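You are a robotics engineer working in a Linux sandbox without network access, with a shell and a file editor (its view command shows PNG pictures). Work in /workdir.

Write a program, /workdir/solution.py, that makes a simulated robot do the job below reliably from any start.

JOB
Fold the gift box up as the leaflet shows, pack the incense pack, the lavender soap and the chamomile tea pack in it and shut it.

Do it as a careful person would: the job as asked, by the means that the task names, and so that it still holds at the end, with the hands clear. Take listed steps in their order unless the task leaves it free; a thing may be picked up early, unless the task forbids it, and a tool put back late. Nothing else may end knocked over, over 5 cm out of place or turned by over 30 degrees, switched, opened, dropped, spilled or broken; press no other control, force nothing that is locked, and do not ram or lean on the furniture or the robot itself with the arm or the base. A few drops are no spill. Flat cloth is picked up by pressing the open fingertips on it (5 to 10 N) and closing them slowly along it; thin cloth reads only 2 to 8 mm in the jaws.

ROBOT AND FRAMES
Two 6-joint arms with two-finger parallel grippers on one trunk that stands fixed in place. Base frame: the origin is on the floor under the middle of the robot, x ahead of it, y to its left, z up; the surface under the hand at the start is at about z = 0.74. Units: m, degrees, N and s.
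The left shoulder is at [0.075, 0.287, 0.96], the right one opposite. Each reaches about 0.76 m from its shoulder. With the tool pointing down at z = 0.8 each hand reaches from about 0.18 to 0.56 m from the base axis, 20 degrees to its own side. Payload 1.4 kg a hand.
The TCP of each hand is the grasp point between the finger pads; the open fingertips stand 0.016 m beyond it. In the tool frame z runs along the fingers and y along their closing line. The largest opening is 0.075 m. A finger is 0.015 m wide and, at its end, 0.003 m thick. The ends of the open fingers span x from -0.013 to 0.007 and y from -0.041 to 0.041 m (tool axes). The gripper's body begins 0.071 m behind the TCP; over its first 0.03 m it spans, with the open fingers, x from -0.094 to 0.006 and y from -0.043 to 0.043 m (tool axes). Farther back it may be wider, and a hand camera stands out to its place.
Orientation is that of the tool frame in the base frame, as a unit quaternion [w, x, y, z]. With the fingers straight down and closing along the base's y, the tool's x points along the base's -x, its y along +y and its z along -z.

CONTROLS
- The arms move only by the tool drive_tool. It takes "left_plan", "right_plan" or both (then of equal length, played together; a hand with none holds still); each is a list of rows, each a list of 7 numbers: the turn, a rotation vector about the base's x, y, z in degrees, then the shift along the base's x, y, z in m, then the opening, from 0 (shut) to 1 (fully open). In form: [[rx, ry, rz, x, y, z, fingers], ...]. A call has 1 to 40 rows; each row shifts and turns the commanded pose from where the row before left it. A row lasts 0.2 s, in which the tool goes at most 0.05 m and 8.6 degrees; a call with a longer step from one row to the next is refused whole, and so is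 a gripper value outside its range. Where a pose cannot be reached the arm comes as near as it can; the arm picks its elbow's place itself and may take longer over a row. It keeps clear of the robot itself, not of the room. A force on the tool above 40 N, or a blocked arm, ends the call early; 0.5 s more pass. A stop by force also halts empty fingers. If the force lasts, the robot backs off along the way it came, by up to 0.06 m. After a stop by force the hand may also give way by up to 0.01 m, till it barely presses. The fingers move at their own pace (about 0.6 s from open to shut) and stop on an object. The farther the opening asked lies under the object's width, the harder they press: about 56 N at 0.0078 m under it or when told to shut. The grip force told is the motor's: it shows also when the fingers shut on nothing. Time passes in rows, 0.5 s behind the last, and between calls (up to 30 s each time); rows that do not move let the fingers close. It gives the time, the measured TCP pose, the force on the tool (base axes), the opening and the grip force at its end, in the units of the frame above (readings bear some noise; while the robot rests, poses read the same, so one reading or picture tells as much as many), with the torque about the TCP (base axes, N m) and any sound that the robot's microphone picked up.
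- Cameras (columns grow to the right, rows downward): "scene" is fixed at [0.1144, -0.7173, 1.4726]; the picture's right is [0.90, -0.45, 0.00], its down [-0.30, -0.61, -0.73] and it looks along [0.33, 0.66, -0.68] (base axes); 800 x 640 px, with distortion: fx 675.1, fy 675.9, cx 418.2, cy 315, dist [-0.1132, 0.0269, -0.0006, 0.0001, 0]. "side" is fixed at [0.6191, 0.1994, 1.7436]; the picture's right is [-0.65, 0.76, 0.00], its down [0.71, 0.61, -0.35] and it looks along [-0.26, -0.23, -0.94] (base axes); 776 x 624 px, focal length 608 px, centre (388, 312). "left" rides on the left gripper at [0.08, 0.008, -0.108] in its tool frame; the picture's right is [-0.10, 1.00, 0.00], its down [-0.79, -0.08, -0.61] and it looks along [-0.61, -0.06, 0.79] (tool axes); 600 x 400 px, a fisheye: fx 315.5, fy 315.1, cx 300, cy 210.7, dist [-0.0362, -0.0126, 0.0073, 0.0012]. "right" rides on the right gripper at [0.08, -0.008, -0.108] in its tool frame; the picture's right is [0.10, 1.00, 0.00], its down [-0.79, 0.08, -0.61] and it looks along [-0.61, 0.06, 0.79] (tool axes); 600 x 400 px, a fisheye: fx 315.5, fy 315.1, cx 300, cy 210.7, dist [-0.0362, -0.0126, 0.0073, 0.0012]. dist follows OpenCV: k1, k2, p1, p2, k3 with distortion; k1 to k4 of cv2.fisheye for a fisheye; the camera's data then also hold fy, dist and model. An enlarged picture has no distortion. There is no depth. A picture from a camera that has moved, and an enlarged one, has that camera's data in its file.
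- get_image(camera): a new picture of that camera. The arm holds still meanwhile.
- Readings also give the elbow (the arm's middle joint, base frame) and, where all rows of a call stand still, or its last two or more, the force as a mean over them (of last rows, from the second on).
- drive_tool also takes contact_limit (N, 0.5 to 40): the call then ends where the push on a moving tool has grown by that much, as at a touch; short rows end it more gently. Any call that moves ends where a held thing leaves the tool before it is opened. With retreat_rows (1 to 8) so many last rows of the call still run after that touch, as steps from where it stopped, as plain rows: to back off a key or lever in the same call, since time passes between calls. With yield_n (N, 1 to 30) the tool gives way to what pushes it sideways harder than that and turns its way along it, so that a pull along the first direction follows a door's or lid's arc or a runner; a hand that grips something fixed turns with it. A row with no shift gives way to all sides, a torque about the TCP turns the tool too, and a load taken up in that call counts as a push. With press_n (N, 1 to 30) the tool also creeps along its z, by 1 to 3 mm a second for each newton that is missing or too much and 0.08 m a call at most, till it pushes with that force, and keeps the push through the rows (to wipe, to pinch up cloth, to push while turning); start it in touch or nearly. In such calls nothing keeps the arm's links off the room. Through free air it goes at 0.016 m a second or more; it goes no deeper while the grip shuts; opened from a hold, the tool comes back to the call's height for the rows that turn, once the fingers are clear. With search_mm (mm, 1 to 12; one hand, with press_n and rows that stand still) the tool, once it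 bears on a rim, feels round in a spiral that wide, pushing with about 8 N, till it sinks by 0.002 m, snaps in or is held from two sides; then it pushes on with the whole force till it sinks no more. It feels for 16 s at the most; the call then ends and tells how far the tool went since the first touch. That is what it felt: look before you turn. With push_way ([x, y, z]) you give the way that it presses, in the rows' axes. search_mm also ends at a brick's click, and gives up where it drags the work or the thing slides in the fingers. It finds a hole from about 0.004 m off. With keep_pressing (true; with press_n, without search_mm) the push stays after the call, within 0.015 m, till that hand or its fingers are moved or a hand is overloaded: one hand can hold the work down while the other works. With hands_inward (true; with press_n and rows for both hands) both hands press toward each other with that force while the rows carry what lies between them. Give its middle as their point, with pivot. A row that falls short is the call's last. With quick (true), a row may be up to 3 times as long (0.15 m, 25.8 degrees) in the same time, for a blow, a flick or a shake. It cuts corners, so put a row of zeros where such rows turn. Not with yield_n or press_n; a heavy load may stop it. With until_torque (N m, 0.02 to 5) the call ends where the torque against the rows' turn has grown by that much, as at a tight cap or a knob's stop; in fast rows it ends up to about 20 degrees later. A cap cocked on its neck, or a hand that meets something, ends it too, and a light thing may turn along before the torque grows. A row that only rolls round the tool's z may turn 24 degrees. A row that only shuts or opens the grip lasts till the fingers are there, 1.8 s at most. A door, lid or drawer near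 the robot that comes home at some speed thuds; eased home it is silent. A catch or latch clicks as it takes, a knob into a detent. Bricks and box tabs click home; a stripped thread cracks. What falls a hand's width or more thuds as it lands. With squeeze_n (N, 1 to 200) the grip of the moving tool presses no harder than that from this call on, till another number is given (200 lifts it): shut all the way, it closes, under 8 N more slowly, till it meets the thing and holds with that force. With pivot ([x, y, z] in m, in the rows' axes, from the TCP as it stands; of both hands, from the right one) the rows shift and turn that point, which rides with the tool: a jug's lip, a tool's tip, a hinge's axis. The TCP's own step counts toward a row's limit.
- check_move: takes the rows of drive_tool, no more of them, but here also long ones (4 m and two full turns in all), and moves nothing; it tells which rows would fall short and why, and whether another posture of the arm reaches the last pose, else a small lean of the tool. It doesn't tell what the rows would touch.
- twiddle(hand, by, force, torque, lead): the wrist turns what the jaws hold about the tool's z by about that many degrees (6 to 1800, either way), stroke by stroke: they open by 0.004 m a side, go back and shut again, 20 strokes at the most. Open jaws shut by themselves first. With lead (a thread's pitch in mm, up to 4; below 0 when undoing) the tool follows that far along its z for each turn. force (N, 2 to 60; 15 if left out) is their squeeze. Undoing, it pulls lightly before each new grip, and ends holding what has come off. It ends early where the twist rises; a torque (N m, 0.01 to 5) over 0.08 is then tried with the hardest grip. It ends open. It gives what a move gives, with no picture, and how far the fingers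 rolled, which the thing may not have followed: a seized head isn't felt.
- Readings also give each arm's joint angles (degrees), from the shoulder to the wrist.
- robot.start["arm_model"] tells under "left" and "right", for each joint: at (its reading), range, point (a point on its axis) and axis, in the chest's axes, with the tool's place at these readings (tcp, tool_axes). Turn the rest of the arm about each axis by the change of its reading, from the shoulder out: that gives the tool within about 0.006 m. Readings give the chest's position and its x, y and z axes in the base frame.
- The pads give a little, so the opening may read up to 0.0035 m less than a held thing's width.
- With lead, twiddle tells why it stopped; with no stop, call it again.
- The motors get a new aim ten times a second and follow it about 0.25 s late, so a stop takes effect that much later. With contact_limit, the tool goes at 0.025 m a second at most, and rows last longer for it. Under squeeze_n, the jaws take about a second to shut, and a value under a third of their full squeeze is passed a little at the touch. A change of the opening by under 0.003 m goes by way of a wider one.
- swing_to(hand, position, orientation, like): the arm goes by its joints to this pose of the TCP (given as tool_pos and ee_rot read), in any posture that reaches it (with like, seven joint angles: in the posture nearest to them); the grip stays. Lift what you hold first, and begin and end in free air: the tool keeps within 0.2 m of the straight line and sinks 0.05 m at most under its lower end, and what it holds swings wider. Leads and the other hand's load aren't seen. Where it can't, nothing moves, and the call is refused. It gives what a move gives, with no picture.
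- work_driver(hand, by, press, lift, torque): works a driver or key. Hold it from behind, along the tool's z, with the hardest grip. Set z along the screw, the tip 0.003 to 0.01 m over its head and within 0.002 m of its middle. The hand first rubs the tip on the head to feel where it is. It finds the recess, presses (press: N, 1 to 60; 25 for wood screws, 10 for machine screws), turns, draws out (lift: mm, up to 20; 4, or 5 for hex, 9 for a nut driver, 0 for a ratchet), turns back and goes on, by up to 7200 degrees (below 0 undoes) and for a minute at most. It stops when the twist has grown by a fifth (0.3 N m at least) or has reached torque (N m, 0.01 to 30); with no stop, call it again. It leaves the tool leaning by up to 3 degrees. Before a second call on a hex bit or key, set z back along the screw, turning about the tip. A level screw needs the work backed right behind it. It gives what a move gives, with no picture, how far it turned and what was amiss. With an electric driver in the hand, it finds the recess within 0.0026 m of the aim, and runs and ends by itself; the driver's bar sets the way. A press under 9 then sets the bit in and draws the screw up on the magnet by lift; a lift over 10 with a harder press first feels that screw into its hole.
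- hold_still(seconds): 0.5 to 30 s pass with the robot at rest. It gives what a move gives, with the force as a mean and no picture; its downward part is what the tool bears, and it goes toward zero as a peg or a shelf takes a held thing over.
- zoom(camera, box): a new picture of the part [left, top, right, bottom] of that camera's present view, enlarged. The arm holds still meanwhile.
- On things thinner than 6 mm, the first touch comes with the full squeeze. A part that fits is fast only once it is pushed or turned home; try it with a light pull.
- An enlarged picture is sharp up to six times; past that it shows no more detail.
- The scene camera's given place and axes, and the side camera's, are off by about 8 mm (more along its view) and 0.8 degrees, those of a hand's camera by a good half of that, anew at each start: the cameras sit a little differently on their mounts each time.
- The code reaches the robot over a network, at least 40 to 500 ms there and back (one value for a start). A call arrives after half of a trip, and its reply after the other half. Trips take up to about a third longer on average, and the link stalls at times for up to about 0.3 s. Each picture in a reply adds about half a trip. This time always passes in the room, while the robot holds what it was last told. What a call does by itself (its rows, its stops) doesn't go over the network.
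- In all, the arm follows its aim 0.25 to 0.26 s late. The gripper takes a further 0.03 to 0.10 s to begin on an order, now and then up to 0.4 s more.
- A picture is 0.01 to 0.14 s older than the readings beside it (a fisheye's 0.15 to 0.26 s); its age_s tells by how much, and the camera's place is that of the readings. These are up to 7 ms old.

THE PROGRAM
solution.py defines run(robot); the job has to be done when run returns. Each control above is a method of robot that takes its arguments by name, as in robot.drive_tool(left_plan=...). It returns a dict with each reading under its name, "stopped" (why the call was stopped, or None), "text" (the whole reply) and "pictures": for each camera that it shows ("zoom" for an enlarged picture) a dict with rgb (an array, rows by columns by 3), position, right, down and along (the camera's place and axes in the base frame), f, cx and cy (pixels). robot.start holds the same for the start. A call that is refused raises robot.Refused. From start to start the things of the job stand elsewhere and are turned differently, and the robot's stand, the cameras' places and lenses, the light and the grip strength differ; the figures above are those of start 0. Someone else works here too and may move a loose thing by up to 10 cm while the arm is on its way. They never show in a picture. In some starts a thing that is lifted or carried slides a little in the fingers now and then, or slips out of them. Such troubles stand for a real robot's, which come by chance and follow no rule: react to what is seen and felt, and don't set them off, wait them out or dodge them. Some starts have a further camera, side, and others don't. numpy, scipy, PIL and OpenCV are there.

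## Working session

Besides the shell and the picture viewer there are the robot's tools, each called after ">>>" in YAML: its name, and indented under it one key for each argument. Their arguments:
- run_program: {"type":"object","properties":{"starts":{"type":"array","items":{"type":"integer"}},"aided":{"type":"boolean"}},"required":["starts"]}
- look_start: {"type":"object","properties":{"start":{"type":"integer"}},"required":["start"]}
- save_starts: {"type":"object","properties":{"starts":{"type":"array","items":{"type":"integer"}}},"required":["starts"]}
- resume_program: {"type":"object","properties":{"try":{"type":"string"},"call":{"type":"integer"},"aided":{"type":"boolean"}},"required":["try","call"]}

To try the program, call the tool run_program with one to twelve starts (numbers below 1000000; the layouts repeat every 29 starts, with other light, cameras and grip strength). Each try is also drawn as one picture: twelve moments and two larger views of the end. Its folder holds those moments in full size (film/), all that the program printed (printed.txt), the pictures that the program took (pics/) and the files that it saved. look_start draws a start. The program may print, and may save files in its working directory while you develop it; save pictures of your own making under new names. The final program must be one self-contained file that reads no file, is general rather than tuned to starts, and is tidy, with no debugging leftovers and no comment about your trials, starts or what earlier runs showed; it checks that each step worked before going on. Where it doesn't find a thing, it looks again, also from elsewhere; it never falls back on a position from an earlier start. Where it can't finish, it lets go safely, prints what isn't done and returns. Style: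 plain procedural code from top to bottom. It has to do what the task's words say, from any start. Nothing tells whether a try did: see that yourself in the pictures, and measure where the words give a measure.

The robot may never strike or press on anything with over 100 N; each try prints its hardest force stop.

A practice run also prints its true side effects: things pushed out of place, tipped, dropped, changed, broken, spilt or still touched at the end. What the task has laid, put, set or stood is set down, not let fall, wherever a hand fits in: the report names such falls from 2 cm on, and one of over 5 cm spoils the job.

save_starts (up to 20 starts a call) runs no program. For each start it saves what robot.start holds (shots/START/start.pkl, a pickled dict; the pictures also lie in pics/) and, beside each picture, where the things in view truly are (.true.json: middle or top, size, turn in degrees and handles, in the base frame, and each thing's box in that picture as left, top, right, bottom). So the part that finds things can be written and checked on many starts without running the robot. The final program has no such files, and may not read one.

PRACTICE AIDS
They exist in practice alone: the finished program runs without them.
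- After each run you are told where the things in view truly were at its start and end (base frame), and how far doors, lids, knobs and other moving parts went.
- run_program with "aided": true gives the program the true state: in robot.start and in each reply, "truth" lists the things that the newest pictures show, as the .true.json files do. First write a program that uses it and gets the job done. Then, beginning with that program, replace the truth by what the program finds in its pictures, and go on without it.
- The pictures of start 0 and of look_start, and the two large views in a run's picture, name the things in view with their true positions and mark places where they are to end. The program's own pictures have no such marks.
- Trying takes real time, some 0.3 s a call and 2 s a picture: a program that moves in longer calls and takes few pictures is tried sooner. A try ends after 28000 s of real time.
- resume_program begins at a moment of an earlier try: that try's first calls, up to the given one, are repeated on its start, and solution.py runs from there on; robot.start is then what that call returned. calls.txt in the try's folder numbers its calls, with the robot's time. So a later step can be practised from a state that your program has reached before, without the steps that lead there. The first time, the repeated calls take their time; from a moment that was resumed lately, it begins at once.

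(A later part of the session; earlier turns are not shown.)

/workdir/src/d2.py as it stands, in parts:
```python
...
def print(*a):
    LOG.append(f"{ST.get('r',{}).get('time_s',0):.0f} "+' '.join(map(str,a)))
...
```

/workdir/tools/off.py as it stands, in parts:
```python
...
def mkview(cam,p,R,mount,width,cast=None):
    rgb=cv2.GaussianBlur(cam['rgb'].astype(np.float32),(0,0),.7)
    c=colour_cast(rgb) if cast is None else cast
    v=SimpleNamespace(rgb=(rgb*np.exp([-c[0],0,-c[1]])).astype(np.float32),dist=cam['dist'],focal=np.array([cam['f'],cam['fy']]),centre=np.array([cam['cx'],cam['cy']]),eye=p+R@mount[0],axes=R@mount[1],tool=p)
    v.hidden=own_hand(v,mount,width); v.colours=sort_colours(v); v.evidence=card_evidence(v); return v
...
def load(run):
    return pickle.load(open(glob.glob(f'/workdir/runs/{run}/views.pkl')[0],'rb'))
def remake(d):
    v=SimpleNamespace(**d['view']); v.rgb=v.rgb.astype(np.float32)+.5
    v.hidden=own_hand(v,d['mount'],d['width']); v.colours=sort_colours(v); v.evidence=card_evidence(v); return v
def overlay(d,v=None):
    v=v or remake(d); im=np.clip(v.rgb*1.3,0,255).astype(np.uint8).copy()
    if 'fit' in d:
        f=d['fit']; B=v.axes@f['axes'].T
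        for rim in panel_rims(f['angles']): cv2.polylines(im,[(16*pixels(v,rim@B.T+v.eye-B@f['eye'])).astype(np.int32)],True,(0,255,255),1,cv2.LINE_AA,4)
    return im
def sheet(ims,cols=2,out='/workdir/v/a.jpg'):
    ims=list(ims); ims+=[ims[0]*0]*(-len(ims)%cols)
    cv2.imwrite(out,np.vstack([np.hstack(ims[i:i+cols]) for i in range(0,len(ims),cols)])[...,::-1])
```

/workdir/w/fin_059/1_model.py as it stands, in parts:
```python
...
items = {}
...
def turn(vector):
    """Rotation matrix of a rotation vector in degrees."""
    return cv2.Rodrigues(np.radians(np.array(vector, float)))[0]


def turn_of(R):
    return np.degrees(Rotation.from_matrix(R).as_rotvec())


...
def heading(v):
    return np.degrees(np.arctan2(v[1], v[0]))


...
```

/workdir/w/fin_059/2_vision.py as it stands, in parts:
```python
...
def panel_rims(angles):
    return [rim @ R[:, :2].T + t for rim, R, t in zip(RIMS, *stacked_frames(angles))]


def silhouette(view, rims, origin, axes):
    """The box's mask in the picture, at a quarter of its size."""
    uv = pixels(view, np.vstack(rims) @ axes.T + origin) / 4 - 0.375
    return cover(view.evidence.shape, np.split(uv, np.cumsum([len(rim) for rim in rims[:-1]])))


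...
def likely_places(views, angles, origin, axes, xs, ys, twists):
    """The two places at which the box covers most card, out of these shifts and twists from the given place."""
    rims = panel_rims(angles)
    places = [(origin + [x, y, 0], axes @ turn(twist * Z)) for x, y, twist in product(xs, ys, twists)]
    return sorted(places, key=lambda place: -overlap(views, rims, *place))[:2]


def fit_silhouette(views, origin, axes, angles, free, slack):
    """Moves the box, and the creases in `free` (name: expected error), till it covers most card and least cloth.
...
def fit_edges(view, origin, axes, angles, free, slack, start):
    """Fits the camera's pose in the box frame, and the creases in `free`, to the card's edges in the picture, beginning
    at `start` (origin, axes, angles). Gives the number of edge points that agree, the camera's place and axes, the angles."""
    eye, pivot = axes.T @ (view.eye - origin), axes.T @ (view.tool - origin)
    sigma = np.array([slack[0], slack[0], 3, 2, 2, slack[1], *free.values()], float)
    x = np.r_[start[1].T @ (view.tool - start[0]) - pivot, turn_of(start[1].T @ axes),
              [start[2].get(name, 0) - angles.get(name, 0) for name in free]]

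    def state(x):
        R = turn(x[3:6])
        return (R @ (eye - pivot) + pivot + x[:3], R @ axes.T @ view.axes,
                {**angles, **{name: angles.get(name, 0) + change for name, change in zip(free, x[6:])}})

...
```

```bash
cd /workdir; sed -n '/set the box down/,$p' runs/063_start14/log.txt | cut -c1-170 | head -70; echo -----; sed -n '/set the box down/,$p' runs/063_start2/log.txt | cut -c1-170
```

```text
717 == set the box down for packing 0
722 jaws r w13.6 tip 2,-80,18 e 2,-2,2 F 0,0,1 | back27
723 jaws r w29.7 tip 0,-81,15 e 0,-3,-1 F 0,0,0 | 
730 look#54 r n175 b0.00 d -6,9,0 t -1,-1,1 est 372,-30,0 true 381,-43,-1
730 look#55 r n204 b0.00 d 1,-1,0 t 0,0,0 back26(27) est 379,-40,-1 true 381,-43,-1
736 == pack the incense pack 0
740 item#56 near incense q0.61 at 582,-375,749,172 inbox 207,-333,9 err -1,-6,-1,1
743 item#57 near incense q0.55 at 583,-374,749,172 inbox 208,-332,9 err 0,-5,-1,1
746 grasp r w75.2 tip 209,-332,6 e 1,-2,3 F 0,0,1 | 
752 jaws r w29.4 tip 208,-333,4 e -1,-2,1 F 6,-1,0 | 
757 look#58 r n110 b0.00 d 2,-5,-3 t -1,0,0 est 379,-40,-1 true 381,-43,-1
760 look#59 r n113 b0.00 d 1,-3,-1 t 1,-1,0 est 377,-35,0 true 381,-43,-1
767 jaws r w39.1 tip 0,50,7 e 0,-1,2 F 0,-1,1 | 
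770 jaws r w75.1 tip 0,48,71 e 0,-3,-4 F 2,1,0 | 
770 look#60 r n116 b0.00 d 0,0,0 t 0,0,0 est 376,-31,0 true 381,-43,-1
770 item#61 near incense q0.52 at 376,17,752,-1 inbox 0,48,12 err -6,12,-1,1
777 == pack the lavender soap 0
782 item#62 near lavende q0.92 at 627,205,750,-24 inbox 249,239,10 err 4,-1,0,-1
784 item#63 near lavende q0.79 at 617,152,749,153 inbox 240,185,9 err 3,-4,-1,-1
787 item#64 near lavende q0.76 at 619,150,753,153 inbox 241,183,13 err 5,-6,3,-1
792 grasp l w74.5 tip 243,182,11 e 4,3,7 F -3,1,4 | 
797 jaws l w45.6 tip 246,182,11 e 7,3,7 F -5,2,4 | 
803 look#65 l n48 b0.00 d 32,13,-2 t 1,2,-12 est 376,-31,0 true 354,-51,12
807 look#66 l n9 b0.37 d 3,-1,0 t 0,0,1 est 348,-58,11 true 330,-62,23
821 jaws l w55.8 tip 311,147,16 e 1,3,0 F 0,1,0 | wing+91
823 !! the box is not as it was thought to be
823 == pack the lavender soap 1
841 find_box [2940, 2963] est 330,-74,23 true 330,-62,23
841 item#70 survey incense q0.53 at 300,-39,750,21 inbox -14,44,10 err -11,-21,-3,-2
841 item#70 survey lavende q0.82 at 606,165,750,152 inbox 348,111,10 err -6,7,0,-2
841 item#70 survey chamomi q0.84 at 477,372,750,122 inbox 310,353,10 err 0,7,0,-1
849 look#71 r n113 b0.00 d -6,-16,0 t 1,0,-1 est 330,-74,23 true 330,-62,23
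857 look#72 r n145 b0.00 d 0,4,1 t -1,0,0 est 328,-57,24 true 330,-62,23
865 jaws r w8.8 tip -1,-80,16 e -1,-1,0 F 0,1,0 | 
869 jaws r w14.0 tip 1,-80,16 e 1,-2,0 F 0,-1,0 | inner99
871 jaws r w29.6 tip 1,-80,16 e 1,-2,0 F 0,1,0 | 
877 look#73 r n130 b0.00 d -4,8,0 t -1,-1,0 est 372,-30,0 true 378,-42,-1
877 look#74 r n181 b0.01 d 1,0,0 t 0,0,0 back16(26) est 376,-38,0 true 378,-42,-1
890 item#75 near lavende q0.76 at 615,155,752,-27 inbox 238,194,12 err 3,-3,2,-1
892 item#76 near lavende q0.77 at 617,151,752,152 inbox 241,190,12 err 5,-7,2,-2
897 grasp l w75.2 tip 242,191,11 e 4,3,8 F -4,0,4 | 
900 jaws l w46.2 tip 243,188,11 e 6,0,8 F -5,1,4 | 
907 look#77 l n46 b0.00 d 26,6,-3 t 0,-1,-10 est 376,-38,0 true 354,-48,11
910 look#78 l n5 b0.39 d 2,0,0 t 0,0,1 est 352,-55,10 true 333,-57,22
923 jaws l w55.9 tip 300,155,11 e 0,5,-3 F 0,0,0 | 
925 !! the box is not as it was thought to be
925 == pack the lavender soap 2
944 find_box [4959, 4949] est 328,-61,22 true 333,-57,22
944 item#82 survey incense q0.51 at 305,-18,750,21 inbox -6,48,10 err -9,-8,-3,-1
944 item#82 survey lavende q0.83 at 604,162,750,154 inbox 338,107,10 err -7,3,0,0
944 item#82 survey chamomi q0.68 at 478,368,750,121 inbox 297,344,10 err 1,3,0,-2
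951 look#83 r n109 b0.00 d -8,-2,1 t -1,-1,-1 est 328,-61,22 true 333,-57,22
960 look#84 r n145 b0.01 d -1,3,2 t -2,-1,0 est 334,-56,23 true 333,-57,22
968 jaws r w8.5 tip 0,-80,17 e 0,-2,1 F 1,0,2 | back24
972 jaws r w13.7 tip 2,-82,19 e 2,-4,3 F -1,-2,1 | 
974 jaws r w29.8 tip 1,-81,18 e 1,-3,2 F -1,-1,1 | 
980 look#85 r n150 b0.00 d 1,6,-1 t 0,0,1 est 372,-30,0 true 376,-43,-1
980 look#86 r n169 b0.01 d 0,-1,0 t 1,0,0 back14(24) est 372,-37,-1 true 376,-43,-1
993 item#87 near lavende q0.69 at 614,157,752,-27 inbox 239,198,12 err 3,-2,2,-1
995 item#88 near lavende q0.78 at 616,153,752,-27 inbox 240,195,12 err 5,-6,2,-1
1000 grasp l w75.0 tip 242,195,11 e 4,5,9 F -2,1,3 | 
1004 jaws l w45.7 tip 244,195,11 e 6,5,9 F 1,0,1 | 
1011 look#89 l n51 b0.00 d 25,7,-3 t 0,1,-11 est 372,-37,-1 true 352,-50,11
1014 look#90 l n8 b0.38 d 1,0,0 t 0,0,1 est 349,-56,10 true 332,-58,22
1027 jaws l w55.9 tip 303,154,12 e 1,4,-2 F -2,0,0 | 
1029 !! the box is not as it was thought to be
1029 == pack the lavender soap 3
1048 find_box [2515, 2527] est 327,-72,21 true 332,-58,22
1048 item#94 survey incense q0.52 at 297,-36,750,18 inbox -15,44,10 err -15,-28,-3,-4
1048 item#94 survey lavende q0.80 at 602,169,750,153 inbox 342,128,10 err -8,10,0,-1
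-----
716 == set the box down for packing 0
721 jaws r w14.0 tip 1,-79,18 e 1,-1,2 F 0,0,0 | 
722 jaws r w29.9 tip 1,-79,17 e 1,-1,1 F 0,-1,0 | 
728 look#63 r n141 b0.01 d -2,1,0 t 1,0,-1 est 372,-30,0 true 371,-26,2
728 look#64 r n158 b0.01 d -1,2,0 t -1,-1,0 back20(18) est 372,-30,1 true 371,-26,2
734 == pack the incense pack 0
739 item#65 near incense q0.67 at 607,-343,748,200 inbox 227,-319,8 err -10,-1,-2,-2
740 item#66 near incense q0.67 at 616,-340,747,20 inbox 236,-316,7 err -1,2,-3,-2
745 grasp r w75.1 tip 239,-315,7 e 0,-2,3 F -1,0,1 | 
749 jaws r w29.3 tip 238,-315,4 e 0,-1,1 F 3,-1,1 | 
754 look#67 r n35 b0.02 d 95,-44,-1 t 0,1,10 est 372,-30,1 true 277,30,-8
766 jaws r w39.3 tip 393,-314,11 e 1,-1,3 F 8,2,-1 | 
768 !! the box has been moved
768 == pack the incense pack 1
784 find_box [3944, 3975] est 275,25,-8 true 277,30,-8
784 item#71 survey incense q0.77 at 606,-344,750,21 inbox 381,-317,10 err -11,-1,0,-1
784 item#71 survey lavende q0.86 at 487,365,750,11 inbox 161,368,10 err -5,-6,0,3
784 item#71 survey chamomi q0.83 at 342,363,750,15 inbox 17,344,10 err -3,-11,0,1
793 look#72 r n76 b0.01 d -8,1,0 t 1,0,0 est 275,25,-8 true 277,30,-8
802 look#73 r n85 b0.01 d 1,0,0 t 1,1,0 est 283,22,-9 true 277,30,-8
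810 jaws r w8.9 tip 50,-78,18 e 0,0,0 F 0,-1,1 | 
810 >> the right forearm leant on something, up to 5 N
813 >> the right forearm leant on something, up to 10 N
814 jaws r w13.3 tip 46,-84,27 e -4,-5,9 F -4,-3,2 | top79
814 >> the right forearm leant on something, up to 16 N
816 jaws r w29.9 tip 49,-89,27 e -1,-10,9 F -2,-2,2 | 
816 >> the right forearm leant on something, up to 5 N
821 look#74 r n163 b0.01 d 7,10,0 t 0,-1,0 est 372,-30,0 true 363,-33,1
828 jaws r w8.8 tip 2,-78,17 e 1,0,1 F 0,1,1 | 
830 jaws r w13.6 tip 1,-80,17 e 1,-1,1 F 0,-1,1 | 
832 jaws r w30.0 tip 1,-80,16 e 1,-1,0 F 1,0,0 | 
838 look#75 r n154 b0.01 d -1,4,0 t 1,-1,-1 est 372,-30,0 true 370,-27,2
838 look#76 r n153 b0.00 d 0,1,0 t -1,0,0 back15(16) est 372,-34,1 true 370,-27,2
848 item#77 near incense q0.65 at 606,-343,750,201 inbox 230,-313,10 err -11,0,0,-1
850 item#78 near incense q0.69 at 617,-340,746,21 inbox 241,-310,6 err 0,3,-4,-1
854 grasp r w75.0 tip 241,-309,6 e 0,-3,2 F 0,0,0 | 
859 jaws r w29.4 tip 241,-309,3 e 0,-2,-1 F -2,0,0 | 
864 look#79 r n102 b0.00 d 2,-1,1 t 0,0,1 est 372,-34,1 true 368,-27,1
866 look#80 r n98 b0.00 d 0,0,0 t 0,0,0 est 370,-33,0 true 368,-27,1
871 jaws r w39.4 tip 1,49,10 e 1,-2,4 F -1,-1,1 | 
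875 jaws r w74.8 tip 0,47,72 e 0,-4,-5 F -1,-1,0 | 
875 look#81 r n101 b0.00 d -1,0,0 t 0,0,0 est 370,-32,0 true 368,-27,1
875 item#82 near incense q0.59 at 371,17,751,0 inbox 1,50,11 err 3,-6,-2,-2
880 == pack the lavender soap 0
884 item#83 near lavende q0.86 at 493,366,750,9 inbox 123,399,10 err 1,-5,0,1
886 item#84 near lavende q0.93 at 493,369,748,189 inbox 123,401,8 err 1,-2,-2,1
889 grasp l w74.8 tip 123,402,4 e 3,4,1 F 1,-1,0 | 
893 jaws l w45.9 tip 122,401,1 e 2,3,-2 F -1,0,0 | 
893 >> left (row 27: joint 4 at its end (1 is at the shoulder); short by 0.023 m and 0.0 degrees)
901 look#85 l n40 b0.00 d -10,10,0 t 1,0,0 est 370,-32,0 true 368,-27,1
904 look#86 l n49 b0.00 d -1,-15,2 t -3,-1,1 est 380,-43,0 true 368,-27,1
908 jaws l w56.0 tip 39,-21,8 e 4,-3,8 F 2,0,1 | 
911 jaws l w74.9 tip 38,-19,74 e 4,-2,4 F 1,-1,0 | 
911 look#87 l n75 b0.01 d -1,-1,0 t 0,-1,0 est 381,-27,-1 true 368,-27,1
911 item#88 near lavende q0.87 at 421,-55,752,88 inbox 40,-28,12 err 10,0,-1,0
918 == pack the chamomile tea pack 0
922 item#89 near chamomi q0.76 at 345,365,749,14 inbox -42,391,9 err 0,-9,-1,0
923 item#90 near chamomi q0.82 at 344,368,747,194 inbox -43,394,7 err -1,-6,-3,0
926 grasp l w74.9 tip -43,395,5 e 6,-2,9 F 0,0,0 | 
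930 jaws l w48.7 tip -43,395,4 e 6,-2,8 F 1,0,0 | 
930 >> left (row 25: joint 4 at its end (1 is at the shoulder); short by 0.009 m and 0.0 degrees)
938 look#91 l n34 b0.02 d 0,28,-2 t 1,1,-2 est 381,-27,-1 true 368,-27,1
941 look#92 l n31 b0.11 d 4,0,0 t -1,-1,-1 est 381,-54,1 true 368,-27,1
944 >> left (row 11: the arm can't take that pose from this posture; short by 0.024 m and 1.0 degrees)
955 jaws l w58.9 tip -15,426,5 e 4,-2,8 F -1,0,0 | back-0 lid4 flap70
957 !! it has come down on something
957 == pack the chamomile tea pack 1
972 find_box [4036, 4041] est 362,43,10 true 359,31,8
972 item#96 survey incense q0.43 at 368,25,750,10 inbox 3,-18,10 err 11,-23,-3,0
972 item#96 survey lavende q0.45 at 395,42,750,99 inbox 33,-6,10 err -9,40,-3,1
972 item#96 survey chamomi q0.81 at 344,366,750,14 inbox 39,322,10 err -3,-11,0,1
980 look#97 r n121 b0.03 d 8,14,0 t 2,0,3 est 362,43,10 true 359,31,8
989 look#98 r n126 b0.03 d -1,0,-1 t 1,0,0 est 360,25,7 true 359,31,8
996 jaws r w9.0 tip 2,-81,16 e 2,-2,-1 F 0,-1,1 | back3 lid6
999 jaws r w13.8 tip 1,-76,15 e 1,2,-1 F 0,2,-1 | 
1000 jaws r w29.6 tip 0,-79,14 e 0,-1,-2 F 0,2,-1 | 
1006 look#99 r n137 b0.03 d 1,-2,0 t 1,0,-2 est 372,-30,0 true 367,-21,3
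1006 look#100 r n141 b0.01 d 1,-1,0 t 0,0,0 back-16(3) est 368,-26,2 true 367,-21,3
1016 item#101 near chamomi q0.76 at 347,368,749,14 inbox -7,395,9 err 0,-9,-1,1
1018 item#102 near chamomi q0.81 at 347,372,747,194 inbox -7,398,7 err 0,-5,-3,1
1021 grasp l w74.8 tip -7,398,4 e 6,-4,8 F -3,0,1 | 
1024 jaws l w49.2 tip -8,398,3 e 5,-4,7 F 1,0,0 | 
1032 look#103 l n43 b0.02 d -13,20,0 t 0,0,-1 est 368,-26,2 true 367,-21,3
1034 look#104 l n29 b0.10 d 5,0,-2 t 0,0,-1 est 382,-45,3 true 367,-21,3
1039 >> left (row 11: joint 4 at its end (1 is at the shoulder); short by 0.008 m and 0.0 degrees)
1051 jaws l w58.7 tip 1,418,10 e 5,-1,9 F -1,0,2 | flap63
1052 !! it has come down on something
1052 == pack the chamomile tea pack 2
1068 find_box [5625, 5629] est 362,-24,11 true 367,-28,12
1068 item#108 survey incense q0.52 at 372,-24,750,14 inbox 10,-2,10 err 9,-14,-3,0
1068 item#108 survey lavende q0.53 at 406,-48,750,100 inbox 38,-33,10 err -7,5,-3,-2
1068 item#108 survey chamomi q0.69 at 348,368,750,15 inbox 64,386,10 err -4,-8,0,2
1075 look#109 r n161 b0.02 d -5,17,1 t -2,-1,1 est 362,-24,11 true 367,-28,12
1083 look#110 r n139 b0.02 d 1,-5,1 t -1,-1,0 est 371,-40,11 true 367,-28,12
1090 jaws r w8.7 tip 1,-81,14 e 1,-3,-2 F 0,1,-1 | 
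1094 jaws r w13.4 tip 3,-80,15 e 3,-2,-1 F -1,-1,1 | 
1095 jaws r w29.9 tip 2,-81,15 e 2,-3,-1 F 0,0,0 | 
1101 look#111 r n139 b0.01 d 1,5,0 t 1,0,-2 est 372,-30,0 true 369,-27,3
1101 look#112 r n141 b0.01 d 1,-2,0 t 1,1,0 back-14(4) est 369,-34,2 true 369,-27,3
1110 item#113 near chamomi q0.77 at 352,368,749,194 inbox -6,402,9 err 0,-8,-1,1
1112 item#114 near chamomi q0.83 at 351,371,748,14 inbox -6,405,8 err -1,-5,-2,1
1116 grasp l w74.5 tip -5,405,4 e 4,-1,6 F 0,0,0 | 
1119 jaws l w49.3 tip -6,405,3 e 3,-1,5 F 0,0,0 | 
1119 >> left (row 29: the arm can't take that pose from this posture; short by 0.024 m and 0.0 degrees)
1128 look#115 l n7 b0.01 d -21,19,0 t 0,1,-9 est 369,-34,2 true 359,-29,4
1128 >> left (row 8: joint 4 at its end (1 is at the shoulder); short by 0.008 m and 0.0 degrees)
1140 jaws l w59.0 tip -4,406,6 e 4,-2,4 F -1,-1,0 | wing+86
1142 !! the box is not as it was thought to be
1142 == pack the chamomile tea pack 3
1157 find_box [3095, 3098] est 357,-24,3 true 359,-29,4
1157 item#119 survey incense q0.38 at 377,-46,750,5 inbox 18,-23,10 err 17,-37,-3,-1
1157 item#119 survey lavende q0.49 at 396,-21,750,93 inbox 38,0,10 err -7,38,-3,-1
1157 item#119 survey chamomi q0.82 at 355,358,750,195 inbox 19,381,10 err 1,-16,0,2
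1164 look#120 r n160 b0.04 d -5,17,1 t -1,-1,0 est 357,-24,3 true 359,-29,4
1172 item#121 near chamomi q0.75 at 354,367,749,194 inbox 11,407,9 err 0,-7,-1,1
1174 item#122 near chamomi q0.82 at 354,369,748,194 inbox 10,410,8 err 0,-5,-2,1
1178 grasp l w74.9 tip 11,410,6 e 6,-2,5 F 0,0,1 | 
1182 jaws l w49.0 tip 11,410,5 e 5,-2,4 F 1,0,1 | 
1182 >> left (row 29: the arm can't take that pose from this posture; short by 0.011 m and 0.0 degrees)
1190 look#123 l n11 b0.02 d -34,104,0 t 0,1,-22 est 363,-40,3 true 359,-29,4
1190 >> left (row 8: the arm can't take that pose from this posture; short by 0.007 m and 0.0 degrees)
1202 jaws l w58.9 tip 11,410,6 e 5,-5,6 F 0,0,1 | 
1204 !! the box is not as it was thought to be
1204 == let go 0
1210 END 573 calls {'front': 90, 'top': 80, 'side-': 89, 'ear-': 90, 'inner': 99, 'side+': 89, 'ear+': 90, 'back': 2, 'rear-': 87, 'rear+': 88, 'lid': 6, 'wing+': 86, 'fl
```

View /workdir/runs/063_start14/film.png

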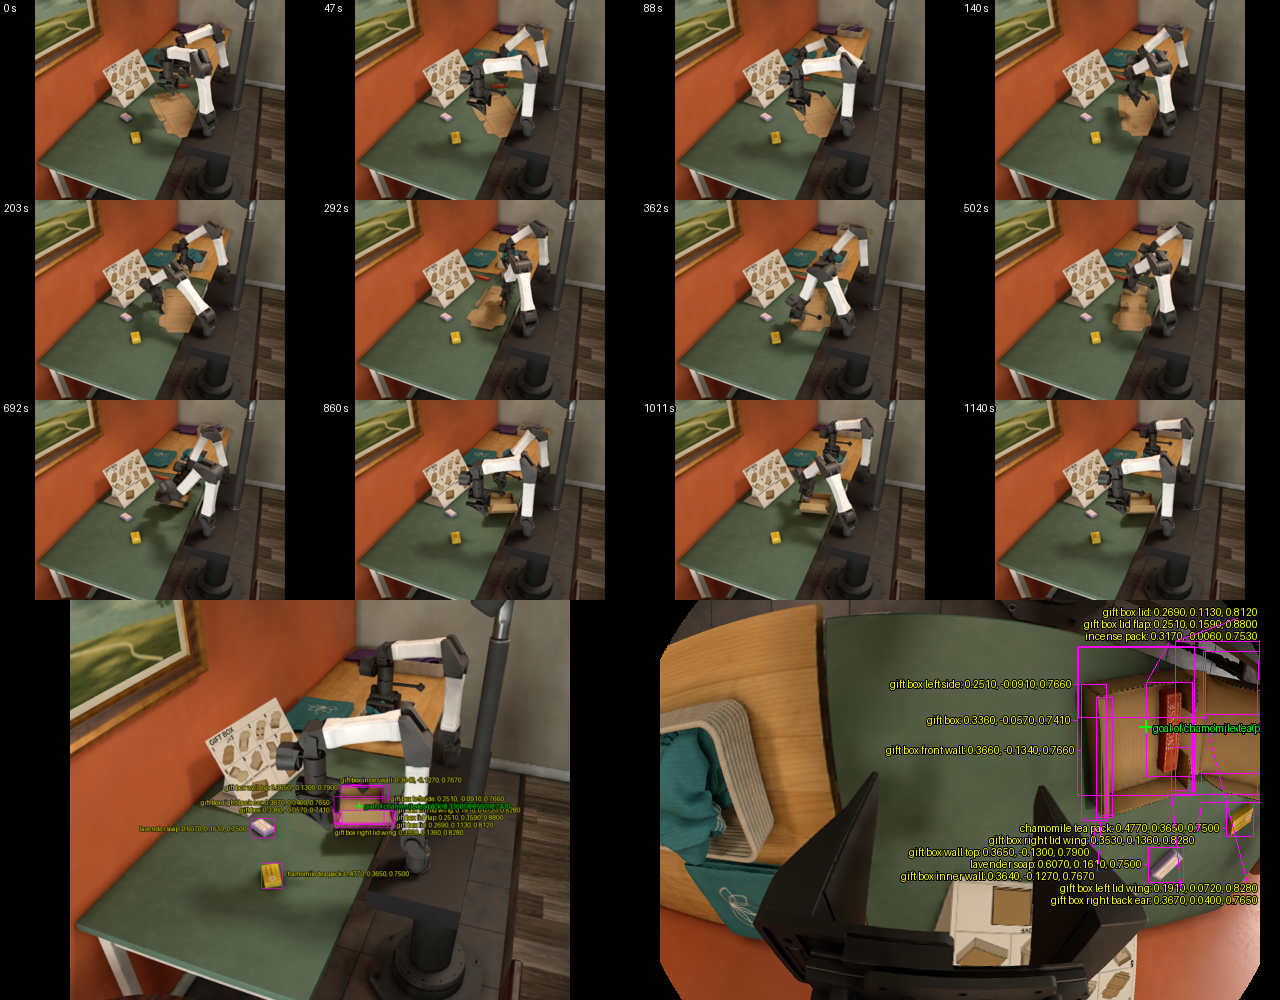

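```bash
cd /workdir && cat tools/V | head -30; tools/V 063_start2 85 86 87 91 92 79
```

```text
#!/usr/bin/env python3
# tools/V RUN idx... : overlay sheet of logged views -> v/a.jpg
exec(open('/workdir/tools/off.py').read())
ims=[]
for a in sys.argv[1:]:
    if '_' in a: L=load(a)
    else: ims.append(overlay(L[int(a)]))
sheet(ims,2 if len(ims)<5 else 3)
```

View /workdir/v/a.jpg

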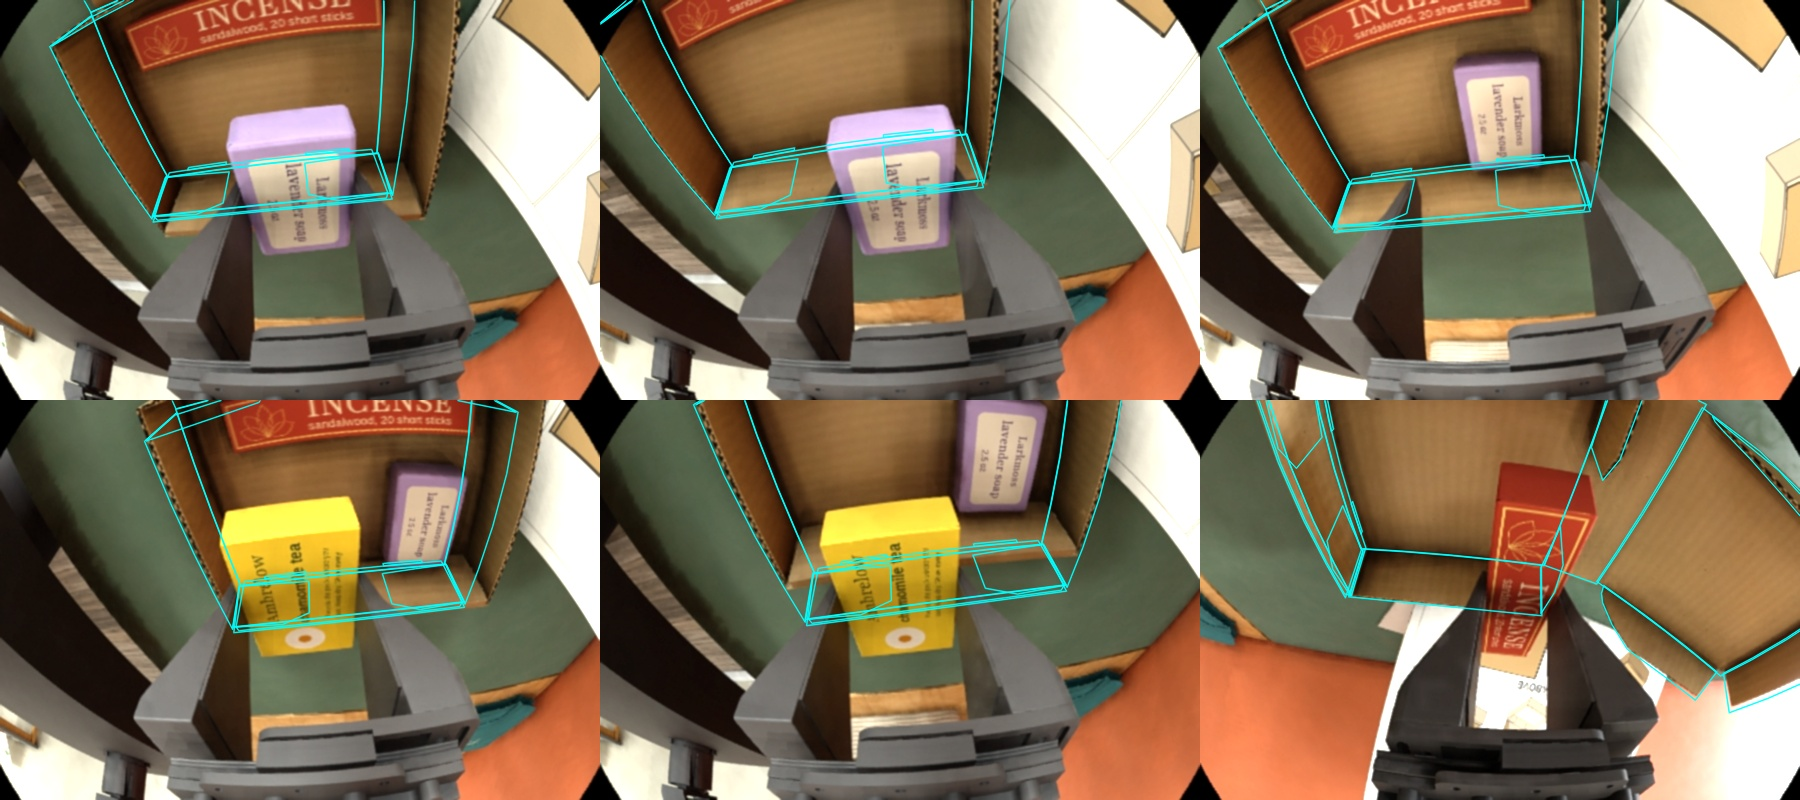

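```bash
cd /workdir && cat tools/off.py; cat > w/t20.py <<'E'
exec(open('/workdir/tools/off.py').read())
L=load('063_start2')
for i in (85,91,92):
    e=L[i]; v=mkview(e) if 'mkview' in globals() else None
E
```

```text
# offline helpers: load model+vision, make views from saved pictures
import pickle,json,glob,time,sys
exec(open('/workdir/fin/1_model.py').read()); exec(open('/workdir/fin/2_vision.py').read())
link.note=lambda *a:None
np.set_printoptions(precision=1,suppress=True,linewidth=200)
def mkview(cam,p,R,mount,width,cast=None):
    rgb=cv2.GaussianBlur(cam['rgb'].astype(np.float32),(0,0),.7)
    c=colour_cast(rgb) if cast is None else cast
    v=SimpleNamespace(rgb=(rgb*np.exp([-c[0],0,-c[1]])).astype(np.float32),dist=cam['dist'],focal=np.array([cam['f'],cam['fy']]),centre=np.array([cam['cx'],cam['cy']]),eye=p+R@mount[0],axes=R@mount[1],tool=p)
    v.hidden=own_hand(v,mount,width); v.colours=sort_colours(v); v.evidence=card_evidence(v); return v
def startview(st,h):
    cam=st['pictures'][h]; w,x,y,z=st[h+'_ee_rot']; R=Rotation.from_quat([x,y,z,w]).as_matrix(); p=np.array(st[h+'_tool_pos'])*1000
    A=Rotation.from_matrix(np.array([cam['right'],cam['down'],cam['along']]).T).as_matrix()
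    return mkview(cam,p,R,(R.T@(np.array(cam['position'])*1000-p),R.T@A),75)
def load(run):
    return pickle.load(open(glob.glob(f'/workdir/runs/{run}/views.pkl')[0],'rb'))
def remake(d):
    v=SimpleNamespace(**d['view']); v.rgb=v.rgb.astype(np.float32)+.5
    v.hidden=own_hand(v,d['mount'],d['width']); v.colours=sort_colours(v); v.evidence=card_evidence(v); return v
def overlay(d,v=None):
    v=v or remake(d); im=np.clip(v.rgb*1.3,0,255).astype(np.uint8).copy()
    if 'fit' in d:
        f=d['fit']; B=v.axes@f['axes'].T
        for rim in panel_rims(f['angles']): cv2.polylines(im,[(16*pixels(v,rim@B.T+v.eye-B@f['eye'])).astype(np.int32)],True,(0,255,255),1,cv2.LINE_AA,4)
    return im
def sheet(ims,cols=2,out='/workdir/v/a.jpg'):
    ims=list(ims); ims+=[ims[0]*0]*(-len(ims)%cols)
    cv2.imwrite(out,np.vstack([np.hstack(ims[i:i+cols]) for i in range(0,len(ims),cols)])[...,::-1])
```

```bash
cd /workdir && cat > w/t20.py <<'E'
exec(open('/workdir/tools/off.py').read())
L=load('063_start2'); ims=[]
for i in (85,91,92):
    d=L[i]; v=remake(d); print(i,d['slack'],d['origin'],heading(d['axes'][:,0]),d['pose'],{k:round(x) for k,x in d['angles'].items()})
    places=[(d['origin'],d['axes'])]
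    if d['slack']==(20,6): places+=likely_places([v],d['angles'],*places[0],range(-100,101,25),range(-100,101,25),range(-24,25,12))
    for p in places:
        s=fit_silhouette([v],*p,d['angles'],{},d['slack']); 
        for st in ((*p,d['angles']),s[1:]):
            c,eye,A,a=fit_edges(v,*p,d['angles'],{},d['slack'],st); B=v.axes@A.T
            ins=v.evidence[silhouette(v,panel_rims(a),v.eye-B@eye,B)>0]
            print('  place',p[0][:2],round(heading(p[1][:,0])),'start',st[0][:2],round(heading(st[1][:,0])),'sil',round(s[0]),'->',c,(v.eye-B@eye),round(heading(B[:,0])),round(ins.sum()/15))
    e=cv2.resize(v.evidence,None,fx=4,fy=4,interpolation=cv2.INTER_NEAREST); ims.append(np.uint8(np.dstack([127+127*np.clip(e,-1,1)]*3)))
sheet(ims,3)
E
python3 w/t20.py
```

```text
85 (20, 6) [369.7 -32.2 740. ] -0.04898120482287514 (array([368., -27., 741.]), 1.0) {'side+': 88, 'side-': 88, 'ear+': 88, 'rear+': 88, 'ear-': 88, 'rear-': 88, 'front': 90, 'top': 82, 'inner': 98, 'back': 15, 'lid': 18, 'wing-': 90, 'wing+': 90, 'flap': 73}
  place [369.7 -32.2] 0 start [369.7 -32.2] 0 sil 2595 -> 43 [380.6 -44.2 739.9] 0 165
  place [369.7 -32.2] 0 start [402.6 -39.9] 2 sil 2595 -> 13 [407.7 -36.1 740.5] 3 170
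  place [394.7 -57.2] 0 start [394.7 -57.2] 0 sil 2613 -> 38 [382.9 -61.4 741.6] 0 166
  place [394.7 -57.2] 0 start [400.4 -45.8] -2 sil 2613 -> 13 [407.7 -36.5 740.2] 3 170
  place [394.7 -57.2] -12 start [394.7 -57.2] -12 sil 2603 -> 35 [381.8 -46.1 740.4] -2 168
  place [394.7 -57.2] -12 start [392.8 -54.3] -9 sil 2603 -> 16 [391.8 -54.9 741.1] -9 175
91 (20, 6) [381.2 -26.6 740. ] -0.8854795108852226 (array([368., -27., 741.]), 1.0) {'side+': 88, 'side-': 88, 'ear+': 88, 'rear+': 88, 'ear-': 88, 'rear-': 88, 'front': 90, 'top': 82, 'inner': 98, 'back': 15, 'lid': 18, 'wing-': 90, 'wing+': 90, 'flap': 73}
  place [381.2 -26.6] -1 start [381.2 -26.6] -1 sil 1851 -> 25 [381.4 -18.6 739.9] 1 111
  place [381.2 -26.6] -1 start [385.3 -49. ] -1 sil 1851 -> 32 [383.3 -55.2 742.5] 1 122
  place [406.2 -51.6] 11 start [406.2 -51.6] 11 sil 1848 -> 19 [402.4 -62.2 742.7] 8 125
  place [406.2 -51.6] 11 start [401.2 -56.6] 16 sil 1848 -> 14 [395.5 -64.7 743.5] 13 128
  place [406.2 -76.6] 11 start [406.2 -76.6] 11 sil 1859 -> 16 [413.1 -84.6 738.2] 13 114
  place [406.2 -76.6] 11 start [398.  -59.9] 14 sil 1859 -> 18 [396.1 -63.9 743.5] 12 127
92 (6, 3) [380.9 -53.8 740. ] 1.3836787552548397 (array([368., -27., 741.]), 1.0) {'side+': 88, 'side-': 88, 'ear+': 88, 'rear+': 88, 'ear-': 88, 'rear-': 88, 'front': 90, 'top': 82, 'inner': 98, 'back': 15, 'lid': 18, 'wing-': 90, 'wing+': 90, 'flap': 73}
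  place [380.9 -53.8] 1 start [380.9 -53.8] 1 sil 2132 -> 26 [375.4 -52.4 739.4] 2 141
  place [380.9 -53.8] 1 start [377.9 -45.2] 3 sil 2132 -> 27 [375.5 -52.8 739.3] 3 141
```

View /workdir/v/a.jpg

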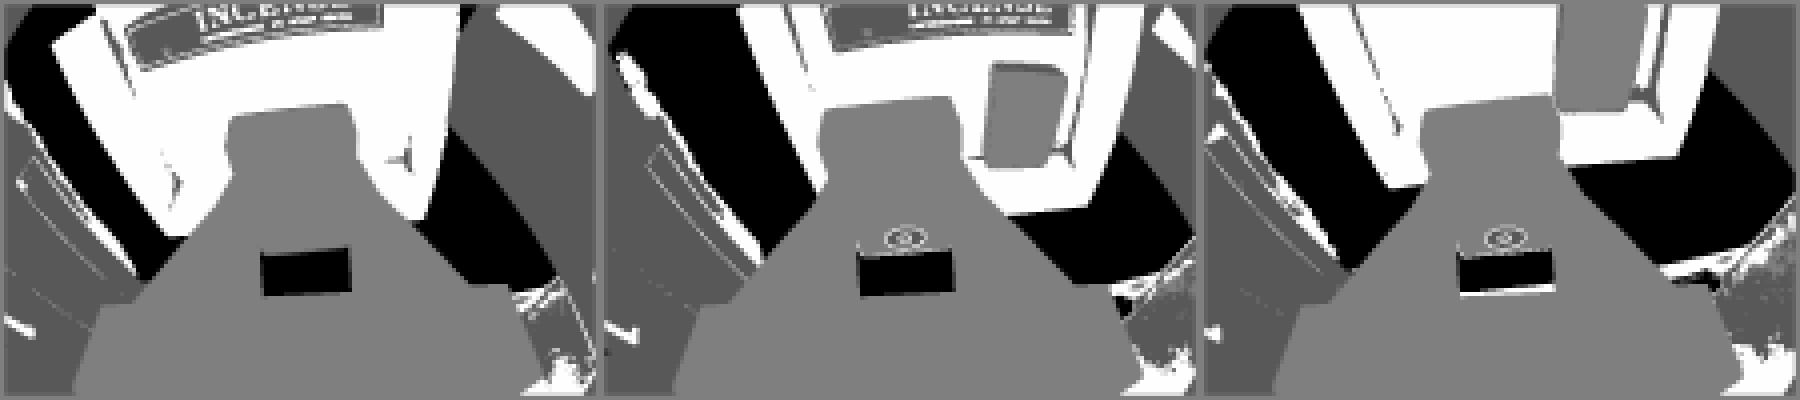

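```bash
cd /workdir && cat > w/t20.py <<'E'
exec(open('/workdir/tools/off.py').read())
L=load('063_start2'); ims=[]
for i in (85,86,87,91,92,103,104):
    d=L[i]; v=remake(d); print(i,'read',d['read'][0],d['read'][1][:,2],'q',d['q'],'tool',v.tool)
    best=[]
    for dz in (-30,-20,-10,0,10):
        v2=SimpleNamespace(**vars(v)); v2.eye=v.eye+dz*Z; v2.tool=v.tool+dz*Z
        s=fit_silhouette([v2],d['origin'],d['axes'],d['angles'],{},(20,6))
        c,eye,A,a=fit_edges(v2,d['origin'],d['axes'],d['angles'],{},(20,6),s[1:]); B=v.axes@A.T
        print('   dz',dz,round(s[0]),c,v.eye-B@eye,turn_of(B))
E
python3 w/t20.py; grep -n "joint 4 at its end" -B1 -A3 runs/063_start2/calls.txt | head -20; sed -n '/^ *4[0-9][0-9]/p' runs/063_start2/calls.txt | awk '$0 ~ /89[0-9]\.|90[0-9]\./' | cut -c1-150 | head
```

```text
85 read [410.6 -47.9 845.9] [-0.1 -0.3 -1. ] q [44.1, 55.3, 0.0, 52.8, 63.8, 76.9, -48.7] tool [410.6 -47.9 846.7]
   dz -30 2762 36 [413.5 -40.4 776.2] [-1.6 -0.3 -0.2]
   dz -20 2960 61 [398.6 -40.5 760.3] [-1.4 -1.7  1. ]
   dz -10 2884 48 [395.9 -42.3 755.2] [-0.1  1.2 -0.6]
   dz 0 2595 13 [407.7 -36.1 740.5] [-0.3 -0.8  3. ]
   dz 10 2336 14 [386.7 -36.8 730.2] [-0.1 -0.1  4.1]
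86 read [421.6 -59.  827.1] [-0.1 -0.3 -1. ] q [44.1, 60.6, 0.0, 47.2, 63.5, 76.7, -48.5] tool [421.6 -59.  828.1]
   dz -30 2965 30 [368.8  14.9 768.8] [ 0.1 -0.2  1.6]
   dz -20 2971 28 [373.1   1.4 758. ] [ 0.3 -0.3  0.9]
   dz -10 3122 56 [378.  -15.6 743.6] [ 0.1 -2.1  2.8]
   dz 0 3300 56 [378.2 -17.4 741.7] [1.  0.2 2. ]
   dz 10 3170 45 [378.  -19.5 739.1] [1.8 2.7 0.9]
87 read [418.9 -42.2 826.4] [-0.1 -0.2 -1. ] q [43.3, 63.4, 0.0, 41.9, 71.0, 77.6, -49.9] tool [418.9 -42.2 829. ]
   dz -30 2771 36 [369.3  11.7 768.2] [ 0.2 -0.6  2. ]
   dz -20 2760 52 [400.5  -0.7 758.5] [-0.4  0.5 -0.2]
   dz -10 2980 58 [390.1 -13.4 749.4] [-0.4  0.8 -0.1]
   dz 0 3227 71 [379.3 -23.4 740.8] [-2.  -0.1  1.3]
   dz 10 3068 72 [377.4 -29.  738.1] [ 0.1  1.6 -1.7]
91 read [350.7 -41.5 845.6] [-0.1 -0.3 -1. ] q [49.1, 42.1, 0.0, 76.7, 52.0, 78.1, -44.2] tool [350.7 -41.5 846.4]
   dz -30 2104 36 [396.5 -17.6 770. ] [-0.  -0.5  0.9]
   dz -20 2176 52 [391.8 -31.3 760.2] [-0.  -0.7  0.8]
   dz -10 2099 47 [390.  -35.4 755.6] [-1.9 -2.2  2.5]
   dz 0 1851 32 [383.3 -55.2 742.5] [-0.7 -1.4  1.3]
   dz 10 1635 28 [376.4 -39.1 728.9] [-0.9  0.4  1.7]
92 read [354.1 -70.3 832.1] [-0.  -0.3 -1. ] q [51.2, 46.8, 0.0, 71.6, 49.8, 79.4, -40.0] tool [354.1 -70.3 831.3]
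   dz -30 1975 29 [389.5  15.  767.2] [0.2 0.1 2.8]
   dz -20 2073 41 [385.1   7.7 759.9] [0.2 0.  2.9]
   dz -10 2220 39 [379.1  -4.3 749.3] [0.4 0.  2.8]
   dz 0 2358 53 [373.5 -15.2 739.3] [0.6 0.1 2.6]
   dz 10 2316 41 [367.9 -25.4 729.7] [ 0.8 -0.2  2.8]
103 read [336.6 -45.4 844.3] [-0.1 -0.3 -1. ] q [50.3, 40.7, 0.0, 79.4, 50.1, 77.7, -40.6] tool [336.6 -45.4 845.1]
   dz -30 1860 36 [392.5  -3.6 770.1] [ 0.6 -0.3  2.8]
   dz -20 1923 50 [387.9 -22.1 757.6] [1.3 0.2 2.2]
   dz -10 1989 55 [387.  -24.5 753.7] [-0.2 -1.8  3.2]
   dz 0 1820 43 [382.1 -45.  740. ] [ 0.1 -0.3  3.1]
   dz 10 1594 29 [399.3 -52.9 731.3] [-0.7 -0.6  0.9]
104 read [351.7 -65.  830.3] [-0.  -0.3 -1. ] q [50.7, 47.3, 0.0, 71.1, 51.4, 78.4, -39.5] tool [351.7 -65.  831.1]
   dz -30 2042 34 [389.1  20.4 768.8] [ 0.5 -0.4  3.7]
   dz -20 2151 39 [383.4   8.8 758.7] [ 0.5 -0.   3.3]
   dz -10 2277 44 [378.2  -1.8 749.4] [ 0.7 -0.1  3.4]
   dz 0 2406 52 [374.1 -10.9 741.7] [ 1.  -0.1  3.2]
   dz 10 2290 46 [367.1 -24.1 729.8] [0.6 0.  3.2]
417 892.9 s drive_tool
418 899.1 s drive_tool
419 901.1 s drive_tool
420 901.1 s get_image
421 903.5 s drive_tool
422 903.5 s get_image
423 905.0 s drive_tool
424 907.0 s drive_tool
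425 908.3 s drive_tool
426 909.9 s drive_tool
```

```bash
cd /workdir && ls runs/063_start2/ runs/063_start2/pics | head -20; ls runs/063_start2/pics | wc -l; python3 - <<'E'
exec(open('/workdir/tools/off.py').read())
L=load('063_start2')
fs=sorted(glob.glob('/workdir/runs/063_start2/pics/*left.json'))
print(fs[-30:])
for i in (85,86,91):
    d=L[i]; print(i,d['t'],d['view']['eye'],d['read'][0])
for f in fs[-22:]:
    j=json.load(open(f)); print(f[-14:],np.array(j['position'])*1000,{k:v for k,v in j.items() if k in('age_s','time_s')})
E
```

```text
runs/063_start2/:
calls.txt
film
film.png
log.txt
pics
printed.txt
solution.py
views.pkl

runs/063_start2/pics:
000_left.json
000_left.png
000_right.json
000_right.png
000_scene.json
000_scene.png
000_side.json
000_side.png
002_left.json
256
['/workdir/runs/063_start2/pics/360_left.json', '/workdir/runs/063_start2/pics/371_left.json', '/workdir/runs/063_start2/pics/410_left.json', '/workdir/runs/063_start2/pics/413_left.json', '/workdir/runs/063_start2/pics/464_left.json', '/workdir/runs/063_start2/pics/466_left.json', '/workdir/runs/063_start2/pics/473_left.json', '/workdir/runs/063_start2/pics/475_left.json', '/workdir/runs/063_start2/pics/481_left.json', '/workdir/runs/063_start2/pics/482_left.json', '/workdir/runs/063_start2/pics/485_left.json', '/workdir/runs/063_start2/pics/487_left.json', '/workdir/runs/063_start2/pics/493_left.json', '/workdir/runs/063_start2/pics/495_left.json', '/workdir/runs/063_start2/pics/509_left.json', '/workdir/runs/063_start2/pics/512_left.json', '/workdir/runs/063_start2/pics/533_left.json', '/workdir/runs/063_start2/pics/535_left.json', '/workdir/runs/063_start2/pics/540_left.json', '/workdir/runs/063_start2/pics/542_left.json', '/workdir/runs/063_start2/pics/558_left.json', '/workdir/runs/063_start2/pics/561_left.json',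 '/workdir/runs/063_start2/pics/582_left.json', '/workdir/runs/063_start2/pics/584_left.json', '/workdir/runs/063_start2/pics/590_left.json', '/workdir/runs/063_start2/pics/602_left.json', '/workdir/runs/063_start2/pics/605_left.json', '/workdir/runs/063_start2/pics/613_left.json', '/workdir/runs/063_start2/pics/615_left.json', '/workdir/runs/063_start2/pics/622_left.json']
85 901.1 [418.3  54.1 928.3] [410.6 -47.9 845.9]
86 903.5 [429.   42.4 910.5] [421.6 -59.  827.1]
91 938.2 [358.2  59.8 928.9] [350.7 -41.5 845.6]
/481_left.json [442.1  56.7 914.8] {'age_s': 0.221}
/482_left.json [442.1  56.7 914.8] {'age_s': 0.229}
/485_left.json [244.1 343.5 957.1] {'age_s': 0.22}
/487_left.json [248.5 345.4 901.5] {'age_s': 0.221}
/493_left.json [370.3  61.9 929.7] {'age_s': 0.224}
/495_left.json [367.3  35.4 914.6] {'age_s': 0.235}
/509_left.json [ 347.6  386.8 1111.4] {'age_s': 0.238}
/512_left.json [ 254.7  252.2 1102.6] {'age_s': 0.232}
/533_left.json [245.4 348.8 956.2] {'age_s': 0.244}
/535_left.json [248.3 350.1 901.1] {'age_s': 0.218}
/540_left.json [352.5  60.1 926.2] {'age_s': 0.22}
/542_left.json [365.9  39.6 913.5] {'age_s': 0.225}
/558_left.json [ 347.7  309.7 1109.5] {'age_s': 0.234}
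/561_left.json [ 252.9  174.4 1100.1] {'age_s': 0.217}
/582_left.json [247.8 350.7 954.2] {'age_s': 0.228}
/584_left.json [251.5 353.2 899.5] {'age_s': 0.225}
/590_left.json [344.9  61.6 907.4] {'age_s': 0.24}
/602_left.json [ 348.5  418.8 1106.8] {'age_s': 0.235}
/605_left.json [ 255.4  282.7 1098.5] {'age_s': 0.232}
/613_left.json [257.1 341.5 952.1] {'age_s': 0.232}
/615_left.json [255.9 350.2 896.7] {'age_s': 0.236}
/622_left.json [341.7  50.  923.5] {'age_s': 0.242}
```

```bash
cd /workdir && cat > w/t20.py <<'E'
exec(open('/workdir/tools/off.py').read())
src=open('/workdir/fin/2_vision.py').read().replace("[slack[0], slack[0], 3, 2, 2, slack[1]","[slack[0], slack[0], 20, 10, 10, slack[1]"); exec(src)
L=load('063_start2'); ims=[]
for i in (85,86,91,103):
    d=L[i]; v=remake(d); print(i,d['true'])
    out=[]
    for dz in (-25,-15,0):
      for tilt in (-10,0,10):
        v2=SimpleNamespace(**vars(v)); Rt=turn(tilt*X); c0=np.array([378,-20,740.]); v2.eye=c0+Rt@(v.eye-c0)+dz*Z; v2.tool=v.tool+dz*Z; v2.axes=Rt@v.axes
        s=fit_silhouette([v2],d['origin'],d['axes'],d['angles'],{},(20,6))
        c,eye,A,a=fit_edges(v2,d['origin'],d['axes'],d['angles'],{},(20,6),s[1:]); B=v.axes@A.T
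        out.append((c,round(s[0]),dz,tilt,v.eye-B@eye,turn_of(B),eye,A))
    out.sort(key=lambda o:-o[0])
    for o in out[:3]: print('  ',*o[:6])
    d['fit'].update(eye=out[0][6],axes=out[0][7]); ims.append(overlay(d))
sheet(ims)
E
python3 w/t20.py
```

```text
85 {'front': 89.5, 'top': 79.5, 'side-': 88.8, 'ear-': 89.6, 'inner': 99.5, 'side+': 88.8, 'ear+': 89.6, 'back': 15.9, 'rear-': 87.7, 'rear+': 87.9, 'lid': 15.1, 'wing+': 88.5, 'flap': 74.4, 'wing-': 87.9}
   60 2970 -15 0 [397.4 -39.  760.4] [-2.4 -3.7  2.1]
   58 2787 -15 -10 [397.4 -39.  760.4] [-2.5 -3.7  2.1]
   53 2713 -25 10 [397.5 -37.4 760.2] [-3.  -3.3  2. ]
86 {'front': 89.5, 'top': 79.5, 'side-': 88.8, 'ear-': 89.6, 'inner': 99.5, 'side+': 88.8, 'ear+': 89.6, 'back': 15.9, 'rear-': 87.7, 'rear+': 87.9, 'lid': 15.1, 'wing+': 88.5, 'flap': 74.4, 'wing-': 87.9}
   61 2976 -25 10 [378.2 -16.8 742.5] [ 0.7 -0.8  2.3]
   60 2932 -25 0 [378.5 -17.4 742.2] [ 1.1 -0.1  2. ]
   60 3075 -15 -10 [378.5 -19.1 741.3] [1.9 0.6 1. ]
91 {'front': 89.5, 'top': 79.5, 'side-': 88.8, 'ear-': 89.6, 'inner': 99.5, 'side+': 88.8, 'ear+': 89.6, 'back': 15.9, 'rear-': 87.7, 'rear+': 87.9, 'lid': 15.1, 'wing+': 88.5, 'flap': 74.4, 'wing-': 87.9}
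   55 2195 -15 0 [391.8 -34.5 758.9] [-0.2 -0.7  1.6]
   54 2135 -25 0 [391.  -30.7 758.5] [-1.1 -2.6  1.5]
   54 2055 -15 -10 [391.7 -34.3 758.7] [ 0.2 -1.2  1.7]
103 {'front': 89.5, 'top': 79.5, 'side-': 88.8, 'ear-': 89.6, 'inner': 99.5, 'side+': 88.8, 'ear+': 89.6, 'back': 3.1, 'rear-': 87.5, 'rear+': 87.7, 'lid': 6.3, 'wing+': 88.4, 'flap': 69.9, 'wing-': 87.9}
   53 1935 -25 -10 [388.1 -22.7 756.8] [ 2.1 -1.   2.2]
   53 1977 -15 0 [387.4 -24.2 754.6] [ 0.3 -1.3  3. ]
   52 1820 0 0 [387.  -24.1 754. ] [-0.5 -1.7  3.2]
```

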